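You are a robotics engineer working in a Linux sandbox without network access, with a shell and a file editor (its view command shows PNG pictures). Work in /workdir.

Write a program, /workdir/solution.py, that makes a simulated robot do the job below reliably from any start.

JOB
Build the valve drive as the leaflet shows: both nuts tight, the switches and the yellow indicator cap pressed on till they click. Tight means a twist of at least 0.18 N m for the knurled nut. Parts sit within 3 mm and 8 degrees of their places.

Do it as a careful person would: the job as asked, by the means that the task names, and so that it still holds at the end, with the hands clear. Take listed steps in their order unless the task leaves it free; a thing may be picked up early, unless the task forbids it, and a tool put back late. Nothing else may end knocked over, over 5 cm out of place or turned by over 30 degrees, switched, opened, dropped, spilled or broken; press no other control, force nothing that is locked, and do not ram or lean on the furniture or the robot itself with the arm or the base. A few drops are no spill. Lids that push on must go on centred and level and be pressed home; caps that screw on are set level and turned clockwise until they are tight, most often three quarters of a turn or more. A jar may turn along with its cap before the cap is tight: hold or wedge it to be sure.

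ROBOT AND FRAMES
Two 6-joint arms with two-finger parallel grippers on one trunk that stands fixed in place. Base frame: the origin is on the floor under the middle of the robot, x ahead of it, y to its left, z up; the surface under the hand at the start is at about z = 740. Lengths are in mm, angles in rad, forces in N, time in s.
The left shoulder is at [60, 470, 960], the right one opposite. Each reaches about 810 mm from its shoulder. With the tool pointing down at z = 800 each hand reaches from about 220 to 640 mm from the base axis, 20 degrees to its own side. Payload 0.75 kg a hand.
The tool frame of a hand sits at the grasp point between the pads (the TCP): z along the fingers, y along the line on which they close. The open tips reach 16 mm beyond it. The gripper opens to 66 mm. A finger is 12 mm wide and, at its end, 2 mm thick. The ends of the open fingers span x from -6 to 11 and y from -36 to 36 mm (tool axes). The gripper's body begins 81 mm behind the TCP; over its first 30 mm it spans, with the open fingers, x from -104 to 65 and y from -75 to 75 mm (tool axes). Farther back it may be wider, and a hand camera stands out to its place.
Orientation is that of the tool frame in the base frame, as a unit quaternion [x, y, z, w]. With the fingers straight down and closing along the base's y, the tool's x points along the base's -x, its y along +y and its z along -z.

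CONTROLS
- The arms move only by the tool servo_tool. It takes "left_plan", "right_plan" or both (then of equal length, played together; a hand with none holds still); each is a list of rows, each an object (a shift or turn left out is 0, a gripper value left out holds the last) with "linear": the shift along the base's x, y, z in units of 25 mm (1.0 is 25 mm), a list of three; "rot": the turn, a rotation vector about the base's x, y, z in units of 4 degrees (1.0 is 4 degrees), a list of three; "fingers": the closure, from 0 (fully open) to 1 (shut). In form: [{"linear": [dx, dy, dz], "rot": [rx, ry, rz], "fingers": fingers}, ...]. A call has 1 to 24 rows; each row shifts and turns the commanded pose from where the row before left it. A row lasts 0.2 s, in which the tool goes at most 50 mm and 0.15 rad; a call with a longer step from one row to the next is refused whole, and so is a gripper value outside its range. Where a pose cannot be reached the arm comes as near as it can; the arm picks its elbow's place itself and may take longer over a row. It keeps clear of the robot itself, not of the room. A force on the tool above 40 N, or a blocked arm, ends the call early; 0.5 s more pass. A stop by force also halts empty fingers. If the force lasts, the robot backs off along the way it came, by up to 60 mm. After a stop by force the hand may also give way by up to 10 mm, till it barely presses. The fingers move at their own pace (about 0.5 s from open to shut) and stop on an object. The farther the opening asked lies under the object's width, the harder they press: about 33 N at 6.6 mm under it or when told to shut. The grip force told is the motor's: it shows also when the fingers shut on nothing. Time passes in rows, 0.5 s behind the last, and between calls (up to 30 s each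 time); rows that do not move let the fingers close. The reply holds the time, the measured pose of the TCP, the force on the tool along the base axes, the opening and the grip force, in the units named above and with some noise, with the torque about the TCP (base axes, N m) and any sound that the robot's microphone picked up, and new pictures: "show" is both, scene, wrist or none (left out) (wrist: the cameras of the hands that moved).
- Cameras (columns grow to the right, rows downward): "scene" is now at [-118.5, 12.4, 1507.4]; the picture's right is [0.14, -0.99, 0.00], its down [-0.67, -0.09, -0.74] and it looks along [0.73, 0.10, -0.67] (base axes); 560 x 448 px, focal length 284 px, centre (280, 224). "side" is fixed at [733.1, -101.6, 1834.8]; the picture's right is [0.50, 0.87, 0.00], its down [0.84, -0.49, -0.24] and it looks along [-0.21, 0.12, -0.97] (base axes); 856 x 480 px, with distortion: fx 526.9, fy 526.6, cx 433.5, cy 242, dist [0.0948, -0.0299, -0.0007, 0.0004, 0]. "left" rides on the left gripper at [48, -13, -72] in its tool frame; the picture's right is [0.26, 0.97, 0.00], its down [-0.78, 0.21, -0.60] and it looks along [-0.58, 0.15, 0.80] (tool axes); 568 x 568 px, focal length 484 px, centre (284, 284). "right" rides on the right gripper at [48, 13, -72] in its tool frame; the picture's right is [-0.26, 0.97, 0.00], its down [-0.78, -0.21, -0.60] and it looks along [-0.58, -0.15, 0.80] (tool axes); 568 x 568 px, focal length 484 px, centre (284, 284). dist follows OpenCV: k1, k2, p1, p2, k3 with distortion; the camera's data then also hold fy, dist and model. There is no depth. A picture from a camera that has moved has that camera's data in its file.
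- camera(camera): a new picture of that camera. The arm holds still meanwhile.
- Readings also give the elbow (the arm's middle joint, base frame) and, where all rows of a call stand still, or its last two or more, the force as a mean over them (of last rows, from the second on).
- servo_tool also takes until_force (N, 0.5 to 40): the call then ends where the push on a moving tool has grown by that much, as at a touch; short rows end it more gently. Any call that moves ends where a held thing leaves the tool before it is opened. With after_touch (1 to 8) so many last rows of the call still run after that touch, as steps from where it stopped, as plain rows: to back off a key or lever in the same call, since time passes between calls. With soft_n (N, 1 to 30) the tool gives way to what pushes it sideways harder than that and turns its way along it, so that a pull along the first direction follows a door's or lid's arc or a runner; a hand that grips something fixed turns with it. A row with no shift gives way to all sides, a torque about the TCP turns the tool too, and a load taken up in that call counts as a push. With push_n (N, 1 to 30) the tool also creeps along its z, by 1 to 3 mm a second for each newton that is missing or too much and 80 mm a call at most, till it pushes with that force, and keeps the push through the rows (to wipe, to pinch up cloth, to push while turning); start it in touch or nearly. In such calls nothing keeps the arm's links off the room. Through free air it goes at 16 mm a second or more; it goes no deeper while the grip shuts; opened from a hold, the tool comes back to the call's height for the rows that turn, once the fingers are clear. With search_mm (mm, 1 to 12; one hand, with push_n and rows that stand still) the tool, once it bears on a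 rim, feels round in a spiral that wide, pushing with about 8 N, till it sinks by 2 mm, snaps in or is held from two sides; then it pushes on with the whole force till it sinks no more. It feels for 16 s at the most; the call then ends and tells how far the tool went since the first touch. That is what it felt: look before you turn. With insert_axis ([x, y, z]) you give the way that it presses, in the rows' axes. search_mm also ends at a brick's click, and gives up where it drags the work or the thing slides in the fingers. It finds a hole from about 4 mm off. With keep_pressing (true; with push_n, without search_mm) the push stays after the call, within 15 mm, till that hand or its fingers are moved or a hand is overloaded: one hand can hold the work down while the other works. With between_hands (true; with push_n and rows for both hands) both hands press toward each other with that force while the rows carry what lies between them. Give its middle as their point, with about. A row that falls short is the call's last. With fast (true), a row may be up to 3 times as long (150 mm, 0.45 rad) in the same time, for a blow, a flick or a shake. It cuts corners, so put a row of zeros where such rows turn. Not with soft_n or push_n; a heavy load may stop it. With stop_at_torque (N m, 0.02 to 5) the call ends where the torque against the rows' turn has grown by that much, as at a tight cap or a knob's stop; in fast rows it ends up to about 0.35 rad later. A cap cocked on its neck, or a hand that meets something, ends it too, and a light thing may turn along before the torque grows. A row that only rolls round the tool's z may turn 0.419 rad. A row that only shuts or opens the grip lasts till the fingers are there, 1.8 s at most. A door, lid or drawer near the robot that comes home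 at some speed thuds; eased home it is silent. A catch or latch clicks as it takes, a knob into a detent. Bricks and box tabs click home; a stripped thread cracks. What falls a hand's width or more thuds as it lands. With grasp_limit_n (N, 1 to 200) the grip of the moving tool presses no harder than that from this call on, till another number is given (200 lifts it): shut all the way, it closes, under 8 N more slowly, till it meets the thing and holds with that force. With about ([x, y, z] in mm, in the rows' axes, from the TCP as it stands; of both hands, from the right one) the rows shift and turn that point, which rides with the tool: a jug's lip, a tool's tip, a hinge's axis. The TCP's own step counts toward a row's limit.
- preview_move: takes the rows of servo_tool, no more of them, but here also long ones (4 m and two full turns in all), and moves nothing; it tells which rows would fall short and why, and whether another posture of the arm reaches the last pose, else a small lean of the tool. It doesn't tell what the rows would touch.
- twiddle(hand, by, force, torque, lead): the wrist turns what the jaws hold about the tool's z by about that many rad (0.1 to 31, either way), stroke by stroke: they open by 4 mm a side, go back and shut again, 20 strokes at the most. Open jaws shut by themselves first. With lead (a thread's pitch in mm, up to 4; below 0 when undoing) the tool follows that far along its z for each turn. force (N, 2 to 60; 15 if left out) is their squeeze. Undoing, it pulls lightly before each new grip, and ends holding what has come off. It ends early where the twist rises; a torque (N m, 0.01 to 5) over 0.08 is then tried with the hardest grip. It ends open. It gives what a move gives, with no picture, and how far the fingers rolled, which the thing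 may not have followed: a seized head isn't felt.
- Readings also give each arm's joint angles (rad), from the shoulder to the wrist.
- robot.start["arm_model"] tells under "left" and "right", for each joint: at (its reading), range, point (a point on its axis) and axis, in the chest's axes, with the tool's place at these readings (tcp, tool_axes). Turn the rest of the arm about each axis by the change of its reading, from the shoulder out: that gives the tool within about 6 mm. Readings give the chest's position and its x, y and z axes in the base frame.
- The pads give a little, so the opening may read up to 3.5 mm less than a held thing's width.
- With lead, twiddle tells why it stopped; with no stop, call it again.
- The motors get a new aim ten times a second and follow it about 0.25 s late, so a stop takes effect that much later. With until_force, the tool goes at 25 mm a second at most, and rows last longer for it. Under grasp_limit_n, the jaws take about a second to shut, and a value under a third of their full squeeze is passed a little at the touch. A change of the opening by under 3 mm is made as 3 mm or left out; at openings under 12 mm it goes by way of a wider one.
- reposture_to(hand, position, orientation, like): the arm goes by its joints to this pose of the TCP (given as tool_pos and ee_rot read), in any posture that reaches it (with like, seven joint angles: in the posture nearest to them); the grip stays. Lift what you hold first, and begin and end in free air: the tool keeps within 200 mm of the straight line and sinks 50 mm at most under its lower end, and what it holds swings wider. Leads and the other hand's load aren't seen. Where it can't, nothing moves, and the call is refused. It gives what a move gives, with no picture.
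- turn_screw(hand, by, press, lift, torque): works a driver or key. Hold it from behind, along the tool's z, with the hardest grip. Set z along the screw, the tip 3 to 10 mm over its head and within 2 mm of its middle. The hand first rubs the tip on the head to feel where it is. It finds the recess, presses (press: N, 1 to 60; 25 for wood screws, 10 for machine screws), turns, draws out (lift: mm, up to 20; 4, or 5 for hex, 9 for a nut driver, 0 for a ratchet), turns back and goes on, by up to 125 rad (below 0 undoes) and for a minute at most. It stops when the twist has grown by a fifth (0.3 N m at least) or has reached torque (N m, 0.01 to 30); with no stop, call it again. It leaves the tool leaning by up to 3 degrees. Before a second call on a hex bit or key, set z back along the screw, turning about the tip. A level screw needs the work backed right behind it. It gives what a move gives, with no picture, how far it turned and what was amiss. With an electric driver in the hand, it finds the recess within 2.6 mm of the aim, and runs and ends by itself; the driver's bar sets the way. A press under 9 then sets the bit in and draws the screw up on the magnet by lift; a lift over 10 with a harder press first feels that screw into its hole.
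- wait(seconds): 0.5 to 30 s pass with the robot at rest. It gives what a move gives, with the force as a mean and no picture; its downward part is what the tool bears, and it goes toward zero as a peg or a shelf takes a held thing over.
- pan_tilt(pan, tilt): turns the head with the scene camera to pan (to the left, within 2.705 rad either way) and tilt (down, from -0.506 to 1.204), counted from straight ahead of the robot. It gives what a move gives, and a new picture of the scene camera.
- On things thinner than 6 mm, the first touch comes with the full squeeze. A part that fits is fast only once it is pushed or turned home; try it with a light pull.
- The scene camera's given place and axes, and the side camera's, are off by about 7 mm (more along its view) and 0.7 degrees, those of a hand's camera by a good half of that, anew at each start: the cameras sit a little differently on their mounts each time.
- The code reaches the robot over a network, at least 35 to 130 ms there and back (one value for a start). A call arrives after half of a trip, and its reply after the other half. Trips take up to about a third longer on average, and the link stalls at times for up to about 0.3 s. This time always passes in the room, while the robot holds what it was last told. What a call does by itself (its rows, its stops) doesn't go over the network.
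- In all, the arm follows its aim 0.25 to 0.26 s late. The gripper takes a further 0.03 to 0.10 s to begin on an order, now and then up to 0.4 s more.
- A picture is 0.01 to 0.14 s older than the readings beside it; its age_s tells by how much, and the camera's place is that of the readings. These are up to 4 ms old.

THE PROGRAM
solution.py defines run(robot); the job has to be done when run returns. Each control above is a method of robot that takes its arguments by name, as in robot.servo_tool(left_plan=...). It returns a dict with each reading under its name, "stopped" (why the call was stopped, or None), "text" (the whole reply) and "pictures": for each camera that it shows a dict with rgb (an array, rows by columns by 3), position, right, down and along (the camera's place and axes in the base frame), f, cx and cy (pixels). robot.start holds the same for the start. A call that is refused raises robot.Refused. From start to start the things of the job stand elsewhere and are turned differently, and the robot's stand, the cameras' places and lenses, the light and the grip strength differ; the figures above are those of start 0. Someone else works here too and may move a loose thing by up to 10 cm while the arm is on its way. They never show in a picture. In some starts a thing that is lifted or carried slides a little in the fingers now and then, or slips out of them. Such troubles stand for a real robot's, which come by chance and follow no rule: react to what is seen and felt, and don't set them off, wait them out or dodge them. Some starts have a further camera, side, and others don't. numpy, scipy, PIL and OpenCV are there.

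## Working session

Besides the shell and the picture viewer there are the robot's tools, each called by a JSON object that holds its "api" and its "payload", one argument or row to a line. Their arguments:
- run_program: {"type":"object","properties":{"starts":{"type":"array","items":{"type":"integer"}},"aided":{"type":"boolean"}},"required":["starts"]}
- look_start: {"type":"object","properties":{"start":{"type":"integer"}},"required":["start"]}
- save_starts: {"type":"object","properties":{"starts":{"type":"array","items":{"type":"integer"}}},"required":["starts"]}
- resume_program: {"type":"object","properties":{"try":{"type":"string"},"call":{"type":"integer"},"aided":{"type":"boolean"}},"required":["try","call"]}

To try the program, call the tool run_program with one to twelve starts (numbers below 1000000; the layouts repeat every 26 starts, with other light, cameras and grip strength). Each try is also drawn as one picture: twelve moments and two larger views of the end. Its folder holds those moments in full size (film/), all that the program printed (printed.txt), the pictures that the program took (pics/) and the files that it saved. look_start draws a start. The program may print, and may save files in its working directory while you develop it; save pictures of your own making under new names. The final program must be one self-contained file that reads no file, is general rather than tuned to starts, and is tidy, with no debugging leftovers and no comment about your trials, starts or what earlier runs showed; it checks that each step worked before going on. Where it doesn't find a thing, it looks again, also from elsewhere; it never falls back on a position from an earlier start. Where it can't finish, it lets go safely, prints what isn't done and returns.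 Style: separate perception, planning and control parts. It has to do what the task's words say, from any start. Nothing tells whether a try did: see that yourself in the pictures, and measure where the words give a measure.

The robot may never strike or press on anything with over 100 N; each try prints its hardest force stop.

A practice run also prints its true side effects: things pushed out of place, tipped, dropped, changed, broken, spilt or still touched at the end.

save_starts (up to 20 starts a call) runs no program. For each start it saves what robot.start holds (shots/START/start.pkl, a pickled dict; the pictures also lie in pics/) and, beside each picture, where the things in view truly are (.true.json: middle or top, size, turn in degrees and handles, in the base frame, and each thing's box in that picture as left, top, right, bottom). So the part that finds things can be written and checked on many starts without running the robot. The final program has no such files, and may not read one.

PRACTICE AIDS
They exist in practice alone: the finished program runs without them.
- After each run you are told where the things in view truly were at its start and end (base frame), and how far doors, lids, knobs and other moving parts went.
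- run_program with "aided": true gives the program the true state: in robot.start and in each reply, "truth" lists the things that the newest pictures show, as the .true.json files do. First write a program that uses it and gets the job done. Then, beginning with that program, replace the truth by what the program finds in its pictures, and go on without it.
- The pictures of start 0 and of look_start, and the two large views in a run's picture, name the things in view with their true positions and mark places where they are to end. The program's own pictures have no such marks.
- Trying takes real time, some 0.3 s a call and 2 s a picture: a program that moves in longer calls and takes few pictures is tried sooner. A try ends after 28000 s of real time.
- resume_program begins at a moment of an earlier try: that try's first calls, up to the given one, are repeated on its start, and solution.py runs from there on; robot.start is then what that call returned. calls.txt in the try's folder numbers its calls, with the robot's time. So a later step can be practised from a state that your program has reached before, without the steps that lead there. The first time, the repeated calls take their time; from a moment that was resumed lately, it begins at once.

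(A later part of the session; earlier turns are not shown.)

```bash
cd /workdir && cat src/s22_job.py src/s25_kinematics.py src/s30_tracking.py
```

```text
from s20_models import *  # LINK

# =====================================================================================
# The job: the kinds of part, how each can be held, and the leaflet's steps
# =====================================================================================


class Kind:
    """A kind of part. Its frame is under its middle, with z up as it is fitted."""

    def __init__(self, name, body, side, copies, holds, face, colour, yaw_period=0.0):
        self.name, self.body = name, body
        self.side = side                 # the tray that it lies on or near
        self.copies = copies             # turns about z that leave it the same; 0 for a round part
        self.holds = holds               # (azimuths, width, places for the fingertips from best to worst)
        self.face = face                 # (height, radius, bore) of its most telling round face
        self.colour = colour
        self.yaw_period = yaw_period     # of the teeth, or of the whole outline
        corners = body.corners()
        self.height = float(corners[:, 2].max())
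        self.radius = float(np.linalg.norm(corners[:, :2], axis=1).max())


def all_round(width, *heights):
    return [([0], width, [(0, 0, z) for z in heights])]


def gear_kind(name, teeth, colour):
    return Kind(name, gear_body(teeth), "left", 0, all_round(11, 7.5), (5.8, teeth / 2 - 1, 0), colour,
                2 * np.pi / teeth)


def cam_kind(colour):
    azimuths = [a + turn for a in (-8, 0, 8, 57, 65, 75, 90, 105, 115, 123) for turn in (0, 180)]
    holds = [([a], 27.2 if abs(wrap(a, 180)) < 30 else 23, [(0, -2.1 * (abs(wrap(a, 180)) < 30), z) for z in (2.2, 4.8)])
             for a in azimuths]
    return Kind(colour + " cam", cam_body(), "right", 1, holds, (9, 11.5, 6.3), colour, 2 * np.pi)


MOTOR = Kind("motor", motor_body(), "left", 0, all_round(28, 8.5, 12), (29, 6, 1.5), "brass", np.pi / 6)
GEARS = gear_kind("white gear", 30, "white"), gear_kind("yellow gear", 36, "yellow"), gear_kind("red gear", 42, "red")
WHEEL = Kind("output wheel", wheel_body(), "left", 0, all_round(10, 35, 46, 58), (29.8, 23, 6), "black", np.pi / 24)
SLEEVE = Kind("sleeve", sleeve_body(), "left", 0, all_round(18, 30, 42), (52, 9, 5), "beige")
TOP_PLATE = Kind("top plate", plate_body(), "right", 1,
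                 [([0, 180], 52, [(x, 0, z) for z in (-2.5, 1.2) for x in (0, -12, 12, -26, 26)])], None, "teal")
NUT = Kind("nut", nut_body(), "right", 0, all_round(26, 3.5, 7), (14, 12.3, 4.6), "brass")
SWITCH = Kind("switch", switch_body(), "right", 2, [([0], 12, [(0, 0, 8)]), ([90], 28, [(0, 0, 8)])], None, "black")
CAMS = cam_kind("green"), cam_kind("orange")
CAP = Kind("indicator cap", cap_body(), "right", 2, [(range(0, 180, 15), 26, [(0, 0, 3.5), (0, 0, 6.5)])],
           (15, 11.5, 0), "yellow", np.pi)


class Step:
    """One part of the leaflet: its seat on the casting, and the height at which it first meets its guide."""

    def __init__(self, kind, x, y, z, entry):
        self.kind, self.seat, self.entry = kind, pose([x, y, z]), entry


PLATE_Z = DECK + 52
PLATE_TOP = PLATE_Z + PLATE
SHAFT_TOP = 110.5
STEPS = ([Step(MOTOR, MOTOR_X, 0, DECK, RING_TOP)]
         + [Step(gear, x, 0, z, PIN_TOP + 1) for gear, x, z in zip(GEARS, PIN_X, SHOULDERS)]
         + [Step(WHEEL, BUSH_X, 0, SHAFT_TOP - 69, BUSH_TOP)]
         + [Step(SLEEVE, x, 0, DECK, POST_TOP) for x in POST_X]
         + [Step(TOP_PLATE, 0, 0, PLATE_Z, SHAFT_TOP)]
         + [Step(NUT, x, 0, PLATE_TOP, POST_TOP) for x in POST_X]
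         + [Step(SWITCH, SWITCH_X, y, PLATE_TOP, PLATE_Z + 13) for y in (-SWITCH_Y, SWITCH_Y)]
         + [Step(cam, BUSH_X, 0, PLATE_TOP + 9 * i, SHAFT_TOP) for i, cam in enumerate(CAMS)]
         + [Step(CAP, BUSH_X, 0, PLATE_TOP + 19, SHAFT_TOP)])
KINDS = list(dict.fromkeys(step.kind for step in STEPS))
from s20_models import *  # LINK

# =====================================================================================
# Kinematics of the arms (joints: base, shoulder, elbow, forearm roll, wrist pitch, wrist roll)
# =====================================================================================

SHOULDER = {"left": np.array([60.0, 470.0, 960.0]), "right": np.array([60.0, -470.0, 960.0])}
UPPER_ARM = np.array([60.0, 0.0, 300.0])
FOREARM, HAND_LENGTH = 300.0, 199.5
REACH = 598.0            # farthest useful distance of the wrist from the shoulder


def forward(hand, q, with_jacobian=False):
    side = SIDE[hand]
    base = rot_z(side * q[0])
    upper = base @ rot_y(q[1])
    fore = upper @ rot_y(q[2])
    rolled = fore @ rot_z(side * q[3])
    R = rolled @ rot_y(q[4]) @ rot_z(side * q[5])
    elbow = SHOULDER[hand] + upper @ UPPER_ARM
    wrist = elbow + FOREARM * fore[:, 2]
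    T = pose(wrist + HAND_LENGTH * R[:, 2], R)
    if not with_jacobian:
        return T
    axes = np.array([side * Z, base[:, 1], base[:, 1], side * fore[:, 2], rolled[:, 1], side * R[:, 2]])
    pivots = np.array([SHOULDER[hand], SHOULDER[hand], elbow, wrist, wrist, wrist])
    return T, np.vstack([np.cross(axes, T[:3, 3] - pivots).T, axes.T])


def wrist_of(hand, T):
    return T[..., :3, 3] - HAND_LENGTH * T[..., :3, 2] - SHOULDER[hand]


def inverse(hand, T):
    """Joint angles, elbow up, of one pose or a stack of them; out of reach the arm is stretched."""
    side, upper, offset = SIDE[hand], norm(UPPER_ARM), np.arctan2(UPPER_ARM[0], UPPER_ARM[2])
    x, y, z = np.moveaxis(wrist_of(hand, T), -1, 0)
    bend = np.arccos(np.clip((x * x + y * y + z * z - upper ** 2 - FOREARM ** 2) / (2 * upper * FOREARM), -1, 1))
    shoulder = np.arctan2(np.hypot(x, y), z) - offset
    shoulder = shoulder - np.arctan2(FOREARM * np.sin(bend), upper + FOREARM * np.cos(bend))
    base, pitch = np.arctan2(y, x)[..., None], (shoulder + bend + offset)[..., None]
    radial = np.cos(base) * T[..., 0, :3] + np.sin(base) * T[..., 1, :3]
    across = np.cos(base) * T[..., 1, :3] - np.sin(base) * T[..., 0, :3]
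    below = np.cos(pitch) * radial - np.sin(pitch) * T[..., 2, :3]
    along = np.sin(pitch) * radial + np.cos(pitch) * T[..., 2, :3]
    return np.stack([side * base[..., 0], shoulder, bend + offset, side * np.arctan2(across[..., 2], below[..., 2]),
                     np.arccos(np.clip(along[..., 2], -1, 1)), side * np.arctan2(along[..., 1], -along[..., 0])], -1)


def bearing(hand, point):
    return heading(point[:2] - SHOULDER[hand][:2])


def tool_axes(azimuth, lean=0.0):
    """Fingers down and leaning toward the azimuth, with the camera behind and below them."""
    return rot_z(azimuth) @ rot_y(np.pi - lean)


def strain(hand, T, offsets=0.0):
    """0 for an easy posture, more near the arm's limits or its singular wrist, infinite beyond."""
    q = inverse(hand, T) - offsets
    reach = np.linalg.norm(wrist_of(hand, T), axis=-1)
    shares = np.stack([(reach - 575) / (REACH - 575), (q[..., 1] - 1.1) / 0.09, (q[..., 2] - 2.35) / 0.3,
                       (np.abs(q[..., 3]) - 0.8) / 1.0, (0.55 - q[..., 4]) / 0.3, (q[..., 4] - 1.85) / 0.25,
                       (np.abs(q[..., 5]) - 2.0) / 0.88])
    return np.where(shares.max(0) <= 1, (np.maximum(shares, 0) ** 2).sum(0), np.inf)
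from s20_models import *  # LINK

# =====================================================================================
# Perception: fitting a known shape to the edges of a picture
# =====================================================================================

OPPONENT = np.array([[0.33, 0.34, 0.33], [0.8, -0.8, 0.0], [0.4, 0.4, -0.8]], np.float32)
EDGE_CONTRAST = 0.02     # slope of log brightness per pixel that counts as half an edge
DIRECTIONS = 8


class Picture:
    """One camera picture with its lens, its colour slopes and what is known to be in front."""

    def __init__(self, shot):
        self.rgb = np.asarray(shot["rgb"])
        self.height, self.width = self.rgb.shape[:2]
        self.focal = float(shot["f"])
        self.centre = np.array([shot["cx"], shot["cy"]], float) - 0.5
        axes = np.array([shot["right"], shot["down"], shot["along"]], float).T
        self.reading = pose(shot["position"], Rotation.from_matrix(axes).as_matrix())
        self.camera = self.reading       # best belief of the camera's pose in the room
        self.blockers = []               # (body, pose in the camera's frame, margin)
        smooth = cv2.GaussianBlur(self.rgb.astype(np.float32), (0, 0), 0.7)
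        self.colour = np.log(smooth + 16) @ OPPONENT.T
        self.slope_u = cv2.Scharr(self.colour, cv2.CV_32F, 1, 0, scale=1 / 32)
        self.slope_v = cv2.Scharr(self.colour, cv2.CV_32F, 0, 1, scale=1 / 32)
        self._ridges = {}

    def project(self, points):
        return points[..., :2] / np.maximum(points[..., 2:], 1.0) * self.focal + self.centre

    def rays(self, pixels):
        flat = (np.asarray(pixels, float) - self.centre) / self.focal
        return np.concatenate([flat, np.ones(flat.shape[:-1] + (1,))], -1)

    def on_level(self, pixels, z):
        """Where the rays through these pixels meet a level plane of the room."""
        rays = self.rays(pixels) @ self.camera[:3, :3].T
        return self.camera[:3, 3] + rays * (z - self.camera[2, 3]) / np.minimum(rays[..., 2:], -0.05)

    def spread(self, shift, turn):
        """Covariance in the camera's axes from standard deviations in the room's."""
        return spread_of(shift, turn, self.camera[:3, :3].T)

    def shows(self, points, border=3):
        """Which points (camera frame) are in the picture and not behind a blocker."""
        pixels = self.project(points)
        seen = (points[:, 2] > 20) & (pixels > border).all(1)
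        seen &= (pixels < [self.width - 1 - border, self.height - 1 - border]).all(1)
        for body, T, margin in self.blockers:
            back = inv(T)
            seen[seen] = ~body.hides(apply(back, points[seen]), back[:3, 3], margin)
        return seen

    def sample(self, image, pixels):
        pixels = pixels.astype(np.float32)
        return cv2.remap(image, pixels[..., 0], pixels[..., 1], cv2.INTER_LINEAR,
                         borderMode=cv2.BORDER_REPLICATE)

    def profiles(self, pixels, normals, offsets):
        """Edge strength across each sample, for edges that run the expected way."""
        tangents = normals[:, ::-1] * [-1, 1]
        line = pixels[:, None] + offsets[None, :, None] * normals[:, None]
        du = sum(self.sample(self.slope_u, line + s * tangents[:, None]) for s in (-1, 0, 1)) / 3
        dv = sum(self.sample(self.slope_v, line + s * tangents[:, None]) for s in (-1, 0, 1)) / 3
        nu, nv = normals[:, 0, None, None], normals[:, 1, None, None]
        across = np.linalg.norm(du * nu + dv * nv, axis=-1)
        along = np.linalg.norm(dv * nu - du * nv, axis=-1)
        return across, np.maximum(across - 1.2 * along, 0)

    def ridges(self, spread):
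        """Per direction, how near each pixel is to an edge across that direction."""
        if not self._ridges:
            uu, vv = (self.slope_u ** 2).sum(-1), (self.slope_v ** 2).sum(-1)
            uv = (self.slope_u * self.slope_v).sum(-1)
            layers = []
            for a in np.arange(DIRECTIONS) * np.pi / DIRECTIONS:
                c, s = np.float32(np.cos(a)), np.float32(np.sin(a))
                across = np.maximum(c * c * uu + 2 * c * s * uv + s * s * vv, 0)
                along = np.maximum(uu + vv - across, 0)
                strength = np.maximum(np.sqrt(across) - 1.5 * np.sqrt(along) - 0.003, 0)
                layers.append(strength / (strength + EDGE_CONTRAST))
            self._ridges[0] = layers
        if spread not in self._ridges:
            disc = cv2.getStructuringElement(cv2.MORPH_ELLIPSE, (2 * spread - 1,) * 2)
            layers = [cv2.GaussianBlur(cv2.dilate(layer, disc), (0, 0), 0.7 * spread)
                      for layer in self._ridges[0]]
            layers = np.array(layers)
            self._ridges[spread] = layers - 0.5 * layers.mean(0)
        return self._ridges[spread]


class Fit:
    """A body's pose in the camera's frame, what the edges tell of it, and how well they agree."""

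    def __init__(self, T, information=None, agreement=0.0, support=0.0):
        self.pose = T
        self.information = np.zeros((6, 6)) if information is None else information
        self.agreement = agreement       # share of the expected edges that were found
        self.support = support           # their summed weight


def visible_edges(picture, body, T):
    """Index, camera-frame point, pixel, pixel normal and weight of each edge sample in view."""
    eye = inv(T)[:3, 3]
    points, tangents, weights = body.edges(eye)
    index = np.flatnonzero(weights > 0)
    index = index[picture.shows(apply(T, points[index]))]
    index = index[~body.hides(points[index], eye)]
    seen = apply(T, points[index])
    pixels = picture.project(seen)
    run = picture.project(seen + 0.01 * tangents[index] @ T[:3, :3].T) - pixels
    normals = run[:, ::-1] * [1, -1] / np.maximum(np.linalg.norm(run, axis=1), 1e-9)[:, None]
    return index, seen, pixels, normals, weights[index]


def edge_candidates(picture, pixels, normals, reach, keep=4):
    """Offsets and strengths (0 to 1) of the clearest edges across each sample."""
    step = 0.5 if reach <= 5 else 1.0
    offsets = np.arange(-reach, reach + step / 2, step)
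    across, clear = picture.profiles(pixels, normals, offsets)
    before, here, after = across[:, :-2], across[:, 1:-1], across[:, 2:]
    strength = np.maximum(clear[:, 1:-1] - 0.003, 0) * ((here >= before) & (here > after))
    place = offsets[1:-1] + 0.5 * step * (before - after) / np.minimum(before - 2 * here + after, -1e-9)
    best = np.argsort(-strength, axis=1)[:, :keep]
    strength = np.take_along_axis(strength, best, 1)
    place = np.where(strength > 0, np.take_along_axis(place, best, 1), 0)
    return place, strength / (strength + EDGE_CONTRAST)


def edge_jacobian(picture, seen, normals, origin):
    """Pixels that each sample moves along its normal per unit of a nudge."""
    scale = picture.focal / seen[:, 2]
    shift = np.c_[normals, -(normals * seen[:, :2]).sum(1) / seen[:, 2]] * scale[:, None]
    return np.c_[shift, np.cross(seen - origin, shift)]


def refine(picture, body, T, expected, covariance, reaches=(8, 4, 3)):
    """Pull the pose T onto the picture's edges, held by a prior (expected, covariance)."""
    prior = np.linalg.inv(covariance)
    for reach in reaches:
        _, seen, pixels, normals, weights = visible_edges(picture, body, T)
        if len(seen) < 8:
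            return Fit(expected)
        place, strength = edge_candidates(picture, pixels, normals, reach)
        J = edge_jacobian(picture, seen, normals, T[:3, 3])
        pull = prior @ gap(expected, T)
        step = np.zeros(6)
        for spread in np.geomspace(reach / 2, max(reach / 5, 0.7), 5):
            miss = place - (J @ step)[:, None]
            share = strength * np.exp(-0.5 * (miss / spread) ** 2)
            share /= share.sum(1, keepdims=True) + 0.15
            trust = weights / (2.0 * max(spread, 1.0) ** 2)
            information = (J.T * (trust * share.sum(1))) @ J
            step = np.linalg.solve(information + prior, J.T @ (trust * (share * place).sum(1)) + pull)
        T = nudged(T, step)
    near = np.exp(-0.5 * (place - (J @ step)[:, None]) ** 2)
    support = float(weights @ (np.minimum(2 * strength, 1) * near).max(1))
    return Fit(T, information, support / weights.sum(), support)


def direction_layers(normals):
    return np.round(np.arctan2(normals[:, 1], normals[:, 0]) / np.pi * DIRECTIONS).astype(int) % DIRECTIONS


def search(picture, body, expected, covariance, rng, keep=3, count=1500):
    """Likely poses within the prior, found by drawing many and narrowing down on the best."""
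    _, seen, _, normals, weights = visible_edges(picture, body, expected)
    if len(seen) < 8:
        return []
    some = rng.permutation(len(seen))[:250]
    arms, normals, weights = seen[some] - expected[:3, 3], normals[some], weights[some]
    layer = direction_layers(normals)
    root = np.linalg.cholesky(covariance)
    J = edge_jacobian(picture, seen[some], normals, expected[:3, 3])
    wander = np.sqrt(((J @ root) ** 2).sum(1).mean())
    arms = arms.astype(np.float32)

    def merit(draws, spread):
        steps = draws @ root.T
        turns = Rotation.from_rotvec(steps[:, 3:]).as_matrix().astype(np.float32)
        origins = (expected[:3, 3] + steps[:, None, :3]).astype(np.float32)
        pixels = picture.project(arms @ turns.transpose(0, 2, 1) + origins) + 0.5
        u = np.clip(pixels[..., 0], 0, picture.width - 1).astype(int)
        v = np.clip(pixels[..., 1], 0, picture.height - 1).astype(int)
        return picture.ridges(spread)[layer, v, u] @ weights / weights.sum() - 0.002 * (draws ** 2).sum(1)

    # Draws are scattered most in the directions that move the edges least.
    moves, axes = np.linalg.eigh((J @ root).T @ (J @ root) / len(J))
    draws = np.vstack([np.zeros(6), rng.normal(size=(count, 6))])
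    for spread in [s for s in (6, 6, 3, 3, 2) if s <= max(wander, 3)]:
        best = draws[np.argsort(-merit(draws, spread))[:40]]
        scatter = np.minimum(0.6 * spread / np.sqrt(np.maximum(moves, 1e-9)), 0.5)
        draws = np.vstack([best, np.repeat(best, 20, 0) + (rng.normal(size=(800, 6)) * scatter) @ axes.T])
    found = []
    for draw in draws[np.argsort(-merit(draws, 2))[:200]]:
        if all(np.sqrt(np.mean((J @ root @ (draw - other)) ** 2)) > 3 for other in found):
            found.append(draw)
            if len(found) == keep:
                break
    return [nudged(expected, root @ draw) for draw in found]


def locate(picture, body, expected, covariance, rng, keep=3):
    """The best fit of a body near its expected pose in the camera's frame."""
    prior = np.linalg.inv(covariance)

    def merit(fit):
        off = gap(fit.pose, expected)
        return fit.agreement - 0.003 * off @ prior @ off
    starts = search(picture, body, expected, covariance, rng, keep)
    fits = [refine(picture, body, T, expected, covariance, (6, 3, 3)) for T in starts]
    return max(fits, key=merit, default=Fit(expected))


def spread_of(shift, turn, axes=np.eye(3)):
    """Covariance of a pose from its standard deviations along and about the given axes."""
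    covariance = np.zeros((6, 6))
    covariance[:3, :3] = axes * (np.ones(3) * shift) ** 2 @ axes.T
    covariance[3:, 3:] = axes * (np.ones(3) * turn) ** 2 @ axes.T
    return covariance


def carried(covariance, lever):
    """Covariance of a point that lies at lever from the origin of an uncertain pose."""
    A = np.eye(6)
    A[:3, 3:] = -skew(lever)
    return A @ covariance @ A.T


def rotated(matrix, R):
    """A covariance or information matrix in other axes."""
    A = np.kron(np.eye(2), R)
    return A @ matrix @ A.T


def sweep(picture, body, centre, ranges, pitch, yaws, spread, keep=3):
    """The poses on a grid on the bench (room frame) at which the body's edges match best."""
    steps = np.array(list(itertools.product(*(np.arange(-r, r + 1, pitch) for r in ranges), [0])), np.float32)
    to_camera, ridges, found = inv(picture.camera), picture.ridges(spread), []
    shifts = (steps @ to_camera[:3, :3].T).astype(np.float32)
    for yaw in yaws:
        T = pose([centre[0], centre[1], BENCH_Z], rot_z(yaw))
        _, seen, _, normals, weights = (a[::max(1, len(a) // 120)] for a in visible_edges(picture, body, to_camera @ T))
        if len(seen) < 20:
            continue
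        pixels = picture.project(seen.astype(np.float32) + shifts[:, None]) + 0.5
        u = np.clip(pixels[..., 0], 0, picture.width - 1).astype(int)
        v = np.clip(pixels[..., 1], 0, picture.height - 1).astype(int)
        merits = ridges[direction_layers(normals), v, u] @ weights / weights.sum()
        found += [(merits[i], shifted(T, steps[i])) for i in np.argsort(-merits)[:3]]
    poses = []
    for _, T in sorted(found, key=lambda item: -item[0]):
        if len(poses) < keep and all(norm(gap(T, other) * [1, 1, 1, 0, 0, 100]) > 20 for other in poses):
            poses.append(T)
    return poses
```

```bash
cd /workdir && cat src/s35_calibration.py src/s38_room.py src/s40_finding.py src/s45_planning.py
```

```text
from s25_kinematics import *  # LINK
from s30_tracking import *  # LINK

# =====================================================================================
# Perception: where the hands and their cameras truly are
# =====================================================================================


class Calibration:
    """Kalman filter over the joints' zero errors, the camera mounts and the casting's place."""

    JOINTS = {"left": slice(0, 6), "right": slice(12, 18)}
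    MOUNT = {"left": slice(6, 12), "right": slice(18, 24)}
    CASTING = slice(24, 27)
    PLAY = np.array([0.7, 0.7, 0.8, 1.5, 1.5, 1.2]) * 1e-3      # what differs from look to look

    def __init__(self):
        self.state = np.zeros(27)
        one_hand = [0.012, 0.008, 0.012, 0.04, 0.025, 0.06] + [3.5] * 3 + [0.35 * DEG] * 3
        self.covariance = np.diag(np.array(one_hand * 2 + [25, 25, 6 * DEG]) ** 2)
        self.last_joints = {}

    def offsets(self, hand):
        return self.state[self.JOINTS[hand]]

    def mount(self, hand):
        return nudged(nominal_mount(hand), self.state[self.MOUNT[hand]])

    def tool(self, hand, joints):
        return forward(hand, joints + self.offsets(hand))

    def casting(self):
        x, y, yaw = self.state[self.CASTING]
        return pose([x, y, BENCH_Z], rot_z(yaw))

    def set_casting(self, T):
        self.state[self.CASTING] = T[0, 3], T[1, 3], heading(T[:3, 0])

    def _linearised(self, predict):
        here, state = predict(), self.state
        J = np.zeros((6, len(state)))
        for i in range(len(state)):
            self.state = state.copy()
            self.state[i] += 1e-5
            J[:, i] = gap(predict(), here) / 1e-5
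        self.state = state
        return here, J

    def _noise(self, hand, J):
        by_joints = J[:, self.JOINTS[hand]] * self.PLAY
        return by_joints @ by_joints.T + spread_of(0.15, 0.03 * DEG)

    def _in_camera(self, hand, joints, thing):
        return lambda: inv(self.tool(hand, joints) @ self.mount(hand)) @ thing()

    def expect(self, hand, joints, thing=None):
        """Pose and covariance in the hand's camera of a pose in the room (by default the casting)."""
        T, J = self._linearised(self._in_camera(hand, joints, self.casting if thing is None else lambda: thing))
        return T, J @ self.covariance @ J.T + self._noise(hand, J)

    def _update(self, hand, predict, fit):
        before = self.state.copy()
        blur = np.linalg.inv(fit.information + np.linalg.inv(spread_of(100, 1.0)))
        for _ in range(3):
            T, J = self._linearised(predict)
            S = J @ self.covariance @ J.T + self._noise(hand, J) + blur
            gain = self.covariance @ J.T @ np.linalg.inv(S)
            self.state = before + gain @ (gap(fit.pose, T) + J @ (self.state - before))
        self.covariance = self.covariance - gain @ S @ gain.T
        self.covariance = (self.covariance + self.covariance.T) / 2

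    def drift(self, hand, joints):
        """The zero errors change a little with the posture."""
        moved = norm((joints - self.last_joints.get(hand, joints))[:5])
        self.last_joints[hand] = joints
        block = self.JOINTS[hand]
        self.covariance[block, block] += np.diag(self.PLAY ** 2) * (0.03 + min(moved, 0.6))

    def saw_fingers(self, hand, fit):
        self._update(hand, lambda: inv(self.mount(hand)), fit)

    def saw_casting(self, hand, joints, fit):
        self._update(hand, self._in_camera(hand, joints, self.casting), fit)
from s22_job import *  # LINK
from s35_calibration import *  # LINK

# =====================================================================================
# Perception: what is believed to stand on the bench
# =====================================================================================

FAR = 30.0               # clearances beyond this do not matter


class Thing:
    def __init__(self, body, T, kind=None, quality=0.0):
        self.body, self.pose, self.kind, self.quality = body, T, kind, quality
        self.corners = body.corners()

    @property
    def middle(self):
        return apply(self.pose, [0, 0, self.kind.height / 2])


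class Room:
    """The casting with what is fitted to it, the trays, the leaflet and the loose parts."""

    def __init__(self, calibration):
        self.calibration = calibration
        self.assembly = casting_body()
        self.casting_found = False
        self.fitted = []
        self.trays = {}
        self.leaflet = None
        self.parts = []

    def things(self):
        casting = Thing(self.assembly, self.calibration.casting()) if self.casting_found else None
        return [thing for thing in (casting, self.leaflet, *self.trays.values(), *self.parts) if thing]

    def of_kind(self, kind):
        return [part for part in self.parts if part.kind is kind]

    def missing(self, kind):
        wanted = sum(step.kind is kind and step not in self.fitted for step in STEPS)
        return wanted - len(self.of_kind(kind))

    def fit(self, step, part):
        """The part has become one with the casting. Teeth and cams may turn, so their edges are not used."""
        self.parts.remove(part)
        self.fitted.append(step)
        self.assembly.add(part.body, step.seat, 0.0 if part.kind.yaw_period else 0.8)

    def floor(self, point):
        """Height of the bench or tray under a point."""
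        for tray in self.trays.values():
            if (np.abs(apply(inv(tray.pose), [*point[:2], 0])[:2]) < [103, 117]).all():
                return BENCH_Z + TRAY_FLOOR
        return BENCH_Z

    def clearance(self, points, without=None):
        """Distance of points from everything that stands up from the bench and the trays' floors."""
        flat = points.reshape(-1, 3)
        nearest = np.full(len(flat), FAR)
        x, y, z = np.ascontiguousarray(flat.T)
        for thing in self.things():
            if thing is without:
                continue
            corners = apply(thing.pose, thing.corners)
            low, high = corners.min(0) - FAR, corners.max(0) + FAR
            near = np.flatnonzero((z < high[2]) & (x > low[0]) & (x < high[0]) & (y > low[1]) & (y < high[1]))
            if len(near):
                distance = thing.body.distance(apply(inv(thing.pose), flat[near]))
                nearest[near] = np.minimum(nearest[near], distance - 6 * (thing is self.leaflet))
        return nearest.reshape(points.shape[:-1])
from s38_room import *  # LINK

# =====================================================================================
# Perception: finding the furniture of the job
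# =====================================================================================


def trays_in_overview(picture):
    """Rough poses of the two blue trays in the scene camera's picture, by side."""
    grid = np.stack(np.meshgrid(np.arange(picture.width), np.arange(picture.height)), -1)
    points = picture.on_level(grid, BENCH_Z + 7)
    ahead = (np.abs(points[..., 0] - 540) < 330) & (np.abs(points[..., 1]) < 750)
    blueness = np.median(picture.colour[ahead & (np.abs(points[..., 0] - 560) < 120)], 0) - picture.colour
    blue = (ahead & (blueness[..., 2] + 0.5 * blueness[..., 1] > 0.2)).astype(np.uint8)
    count, labels, stats, _ = cv2.connectedComponentsWithStats(cv2.morphologyEx(blue, cv2.MORPH_CLOSE, np.ones((3, 3))))
    trays = []
    for label in 1 + np.argsort(-stats[1:, cv2.CC_STAT_AREA])[:2]:
        centre, sides, angle = cv2.minAreaRect(points[labels == label][:, :2].astype(np.float32))
        if min(sides) > 120:
            trays.append(pose([*centre, BENCH_Z], rot_z(wrap(angle * DEG, np.pi / 2))))
    return dict(zip(HANDS, sorted(trays, key=lambda T: -T[1, 3]))) if len(trays) == 2 else {}


def leaflet_in_overview(picture, casting):
    """The leaflet's pose, corrected by where the same picture puts the casting."""
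    yaw = heading(casting[:3, 0])
    seen = sweep(picture, casting_body(), casting[:3, 3], (54, 54), 3, [yaw], 2, 1)
    drift = casting[:3, 3] - seen[0][:3, 3] if seen else np.zeros(3)
    body, fits = leaflet_body(), []
    spread = picture.spread([8, 8, 4], np.array([1, 2, 2]) * DEG)
    for T in sweep(picture, body, casting[:3, 3] + [210, 0, 0], (140, 230), 7, np.arange(-30, 31, 2.5) * DEG, 2):
        expected = inv(picture.camera) @ T
        fits.append(refine(picture, body, expected, expected, spread, (4, 3)))
    best = max(fits, key=lambda fit: fit.agreement, default=None)
    return shifted(picture.camera @ best.pose, drift) if best and best.agreement > 0.55 else None


def casting_in(picture, centre, rng):
    """The best fit of the bare casting within 130 mm of a point."""
    body, spread, fits = casting_body(), picture.spread([7, 7, 9], 2.5 * DEG), []
    for T in sweep(picture, body, centre, (130, 130), 6.5, np.arange(0, 180, 4) * DEG, 6):
        for turn in (0, np.pi):
            fits.append(locate(picture, body, inv(picture.camera) @ T @ pose(R=rot_z(turn)), spread, rng, 2))
    return max(fits, key=lambda fit: fit.agreement * min(fit.support, 250), default=Fit(None))
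from s40_finding import *  # LINK

# =====================================================================================
# Planning: grasps, chains of regrasps, routes and viewpoints
# =====================================================================================

PICK_GAP, RELEASE_GAP = 4.5, 3.0         # between a finger and the part
LOOK_BACK = 42.0                         # from a grasp to the pose that looks at it
REGRASP = 3.0                            # cost of one more move, in units of strain


class Grasps:
    """All grasps of a kind of part: tool poses in its frame, by grasp and by symmetric copy."""

    def __init__(self, kind):
        count = kind.copies or 36
        copies = np.array([pose(R=rot_z(2 * np.pi * i / count)) for i in range(count)])
        leans = range(-100, 101, 5) if kind is SWITCH else range(-32, 57, 4)
        _, body_points = gripper_points("left", 0)
        rows = []
        for azimuths, width, points in kind.holds:
            for azimuth, lean, (rank, point) in itertools.product(azimuths, leans, enumerate(points)):
                R = tool_axes(azimuth * DEG, lean * DEG)
                T = pose(point + 5 * abs(np.sin(lean * DEG)) * Z - R @ TIP, R)
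                if kind.body.distance(apply(T, body_points)).min() > 8:
                    rows.append((copies @ T, width, (lean / 35) ** 2 + 0.5 * rank))
        self.poses, self.widths, self.costs = map(np.array, zip(*rows))


grasps_of = functools.lru_cache(None)(Grasps)


def backed_off(tools, distance=LOOK_BACK):
    """Tool poses moved away from a part, half upward and half backward."""
    way = Z - tools[..., :3, 2]
    tools = tools.copy()
    tools[..., :3, 3] += distance * way / np.maximum(np.linalg.norm(way, axis=-1, keepdims=True), 1e-6)
    return tools


def spread_out(tools, points):
    return points @ np.swapaxes(tools[..., :3, :3], -1, -2) + tools[..., None, :3, 3]


class Transfer:
    """One hand takes the part with a grasp and sets it down, on its seat or on the bench."""

    def __init__(self, hand, width, grasp, goal, seated):
        self.hand, self.width, self.grasp, self.goal, self.seated = hand, width, grasp, goal, seated


class Planner:
    def __init__(self, room):
        self.room = room

    def strain(self, hand, tools):
        return strain(hand, tools, self.room.calibration.offsets(hand))

    def crowding(self, hand, tools, width, finger_gap, without):
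        """Cost of how near the gripper comes to other things at each of these poses, shut and opened."""
        fingers = np.vstack([gripper_points(hand, width + 2 * gap)[0][:60] for gap in (0, finger_gap)]
                            + [gripper_points(hand, width + 2 * finger_gap)[0][60:]])
        by_fingers = self.room.clearance(spread_out(tools, fingers), without).min(-1)
        by_body = self.room.clearance(spread_out(tools, gripper_points(hand, width)[1]), without).min(-1)
        cost = (np.maximum(5 - by_fingers, 0) / 2.2) ** 2 + (np.maximum(18 - by_body, 0) / 7) ** 2
        return np.where((by_fingers > 0.6) & (by_body > 6), cost, np.inf)

    def efforts(self, hand, part, T, finger_gap=None):
        """Cost of each grasp on the part at pose T; without a finger gap, other things are ignored."""
        grasps = grasps_of(part.kind)
        tools = T @ grasps.poses
        cost = self.strain(hand, tools) + 0.3 * self.strain(hand, backed_off(tools))
        lowest = spread_out(tools, np.array([(64, 0, -71), (-108, 0, -99), (34, 75, -80), (34, -75, -80)]))
        lowest = lowest[..., 2].min(-1) - BENCH_Z - TRAY_FLOOR
        tips = spread_out(tools, TIP + np.array([(-5, 0, 0), (5, 0, 0)]))[..., 2].min(-1)
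        cost += (np.maximum(20 - lowest, 0) / 8) ** 2
        cost[(lowest < 7) | (tips < self.room.floor(T[:3, 3]) + 0.5) | (tools[..., 2, 2] > -0.45)] = np.inf
        if finger_gap is not None:
            for width in np.unique(grasps.widths):
                chosen = np.isfinite(cost) & (grasps.widths == width)[:, None]
                cost[chosen] += self.crowding(hand, tools[chosen], width, finger_gap, part)
        return cost

    def resting_poses(self, part, spots=12):
        """Poses in which the part could be set down, on free places among the trays and the casting."""
        room, kind = self.room, part.kind
        known = [*room.trays.values(), Thing(room.assembly, room.calibration.casting())]
        outline = ConvexHull(np.vstack([apply(thing.pose, thing.corners)[:, :2] for thing in known]))
        grid = np.array(list(itertools.product(*(np.arange(a, b, 14) for a, b in
                                                 zip(outline.min_bound, outline.max_bound)))))
        grid = grid[(grid @ outline.equations[:, :2].T + outline.equations[:, 2]).max(1) < -6]
        free = room.clearance(np.stack([np.c_[grid, np.full(len(grid), BENCH_Z + z)] for z in (7, 20, 35)]), part).min(0)
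        reach = np.array([np.linalg.norm(grid - SHOULDER[hand][:2], axis=1) for hand in HANDS])
        merit = free - np.maximum(reach.max(0) - 600, 0) / 10 - np.maximum(reach.min(0) - 480, 0) / 10
        merit[free < min(kind.radius + 7, FAR)] = -np.inf
        faces = [np.eye(4)] + [pose([0, 8, 6], rot_x(np.pi / 2))] * (kind is SWITCH)
        yaws = np.arange(0, 2 * np.pi, np.pi / 6) if kind.copies else [0.0]
        footprint = np.vstack([part.corners, kind.body.points])
        poses = []
        for _ in range(spots):
            best = np.argmax(merit)
            if not np.isfinite(merit[best]):
                break
            spot = np.r_[grid[best], room.floor(grid[best])]
            merit[np.linalg.norm(grid - spot[:2], axis=1) < 60] = -np.inf
            candidates = np.array([pose(spot, rot_z(yaw)) @ face for yaw in yaws for face in faces])
            points = spread_out(candidates, footprint)
            on_bench = (points[..., :2] @ outline.equations[:, :2].T + outline.equations[:, 2]).max((1, 2)) < 20
            poses += list(candidates[on_bench & (room.clearance(points, part).min(-1) > 7)])
        return poses

    def transfer(self, part, seat, hands=HANDS, direct=True):
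        """The first move of the cheapest chain that brings the part to its seat, or None."""
        poses, exact = [part.pose, seat], {}
        best = self._chain(part, poses, hands, exact, direct)
        if best is None or best[0] > 2 * REGRASP:
            poses += self.resting_poses(part)
            best = self._chain(part, poses, hands, exact, direct)
        if best is None:
            return None
        _, (_, there, hand, index) = best
        grasps = grasps_of(part.kind)
        take, leave = (grasps.poses[index, np.argmin(exact[i, hand][index])] for i in (0, there))
        return Transfer(hand, grasps.widths[index], take, poses[there] @ leave @ inv(take), there == 1)

    def _chain(self, part, poses, hands, exact, direct):
        """Cheapest way of up to three moves from pose 0 to pose 1; collisions are tested only as needed."""
        costs = grasps_of(part.kind).costs
        table = np.array([[(exact[i, hand] if (i, hand) in exact else self.efforts(hand, part, T)).min(1)
                           for hand in hands] for i, T in enumerate(poses)], np.float32) + costs.astype(np.float32) / 2
        table[1] += costs / 2
        table = table.reshape(len(poses), -1)
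        moves = np.array([(table + row).min(1) for row in table]) + REGRASP
        while True:
            np.fill_diagonal(moves, np.inf)
            moves[0, 1] = moves[0, 1] if direct else np.inf
            onward = np.minimum(moves[:, 1], (moves + moves[:, 1]).min(1))
            onward[:2] = np.inf, 0
            first = int(np.argmin(moves[0] + onward))
            total = moves[0, first] + onward[first]
            if not np.isfinite(total):
                return None
            chain = [0, first]
            if first != 1:
                chain += [1] if moves[first, 1] <= onward[first] else [int(np.argmin(moves[first] + moves[:, 1])), 1]
            legs = [(a, b, *divmod(int(np.argmin(table[a] + table[b])), len(costs))) for a, b in zip(chain, chain[1:])]
            untested = {(i, h) for a, b, h, _ in legs for i in (a, b) if (i, hands[h]) not in exact}
            if not untested:
                a, b, h, index = legs[0]
                return total, (a, b, hands[h], index)
            for i, h in untested:
                exact[i, hands[h]] = self.efforts(hands[h], part, poses[i], RELEASE_GAP if i == 1 else PICK_GAP)
                table[i, h * len(costs):(h + 1) * len(costs)] = exact[i, hands[h]].min(1) + costs / (1 + (i != 1))
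                moves[i] = moves[:, i] = (table + table[i]).min(1) + REGRASP

    def viewpoint(self, hand, target, distance, lean=-10 * DEG, turn=0.0, lowest=BENCH_Z + 90):
        """A free tool pose whose camera sees the target past the fingertips, as near as may be to the wish."""
        mount = nominal_mount(hand)[:3, 3]
        aim = mount + distance * unit(np.array([-0.41, -mount[1] / 110, 0.91]))
        wishes = sorted(itertools.product(range(9), (0, -1, 1, -2, 2, -3, 3)), key=lambda w: w[0] + 1.3 * abs(w[1]))
        axes = [tool_axes(bearing(hand, target) + turn + 0.3 * b, lean + 0.13 * a) for a, b in wishes]
        tools = np.array([pose(target - R @ aim, R) for R in axes])
        points = np.vstack(gripper_points(hand, FULL_OPENING))
        for T in tools[self.strain(hand, tools) < 0.8]:
            skin = apply(T, points)
            if skin[:, 2].min() > lowest and self.room.clearance(skin).min() > 20:
                return T
        return None

    def route(self, hand, start, goal, points, without=None):
        """Joint angles of a way on which these points of the tool pass over everything, or None."""
        offsets = self.room.calibration.offsets(hand)

        def lowest_clearance(a, b):
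            count = int(np.abs(b - a).max() / 0.03) + 2
            skin = spread_out(np.array([forward(hand, q + offsets) for q in np.linspace(a, b, count)]), points)
            return np.minimum(self.room.clearance(skin, without), skin[..., 2] - BENCH_Z - TRAY_FLOOR).min(1)

        def raised(q, height):
            T = forward(hand, q + offsets)
            wrist = wrist_of(hand, T)
            lift = (height - apply(T, TIP)[2]) / norm(wrist[:2])
            return inverse(hand, shifted(T, rot(unit(np.cross(wrist, Z)) * lift) @ wrist - wrist)) - offsets
        straight = lowest_clearance(start, goal)
        if straight.min() >= min(22, straight[0] - 1, straight[-1] - 1) and np.median(straight) >= 22:
            return [goal]
        top = max(apply(forward(hand, q + offsets), TIP)[2] for q in (start, goal))
        for lift in (0, 20, 40, 65, 95, 130, 170):
            a, b = raised(start, top + lift), raised(goal, top + lift)
            if lowest_clearance(a, b).min() >= 22:
                return [a, b, goal]
        return None
```

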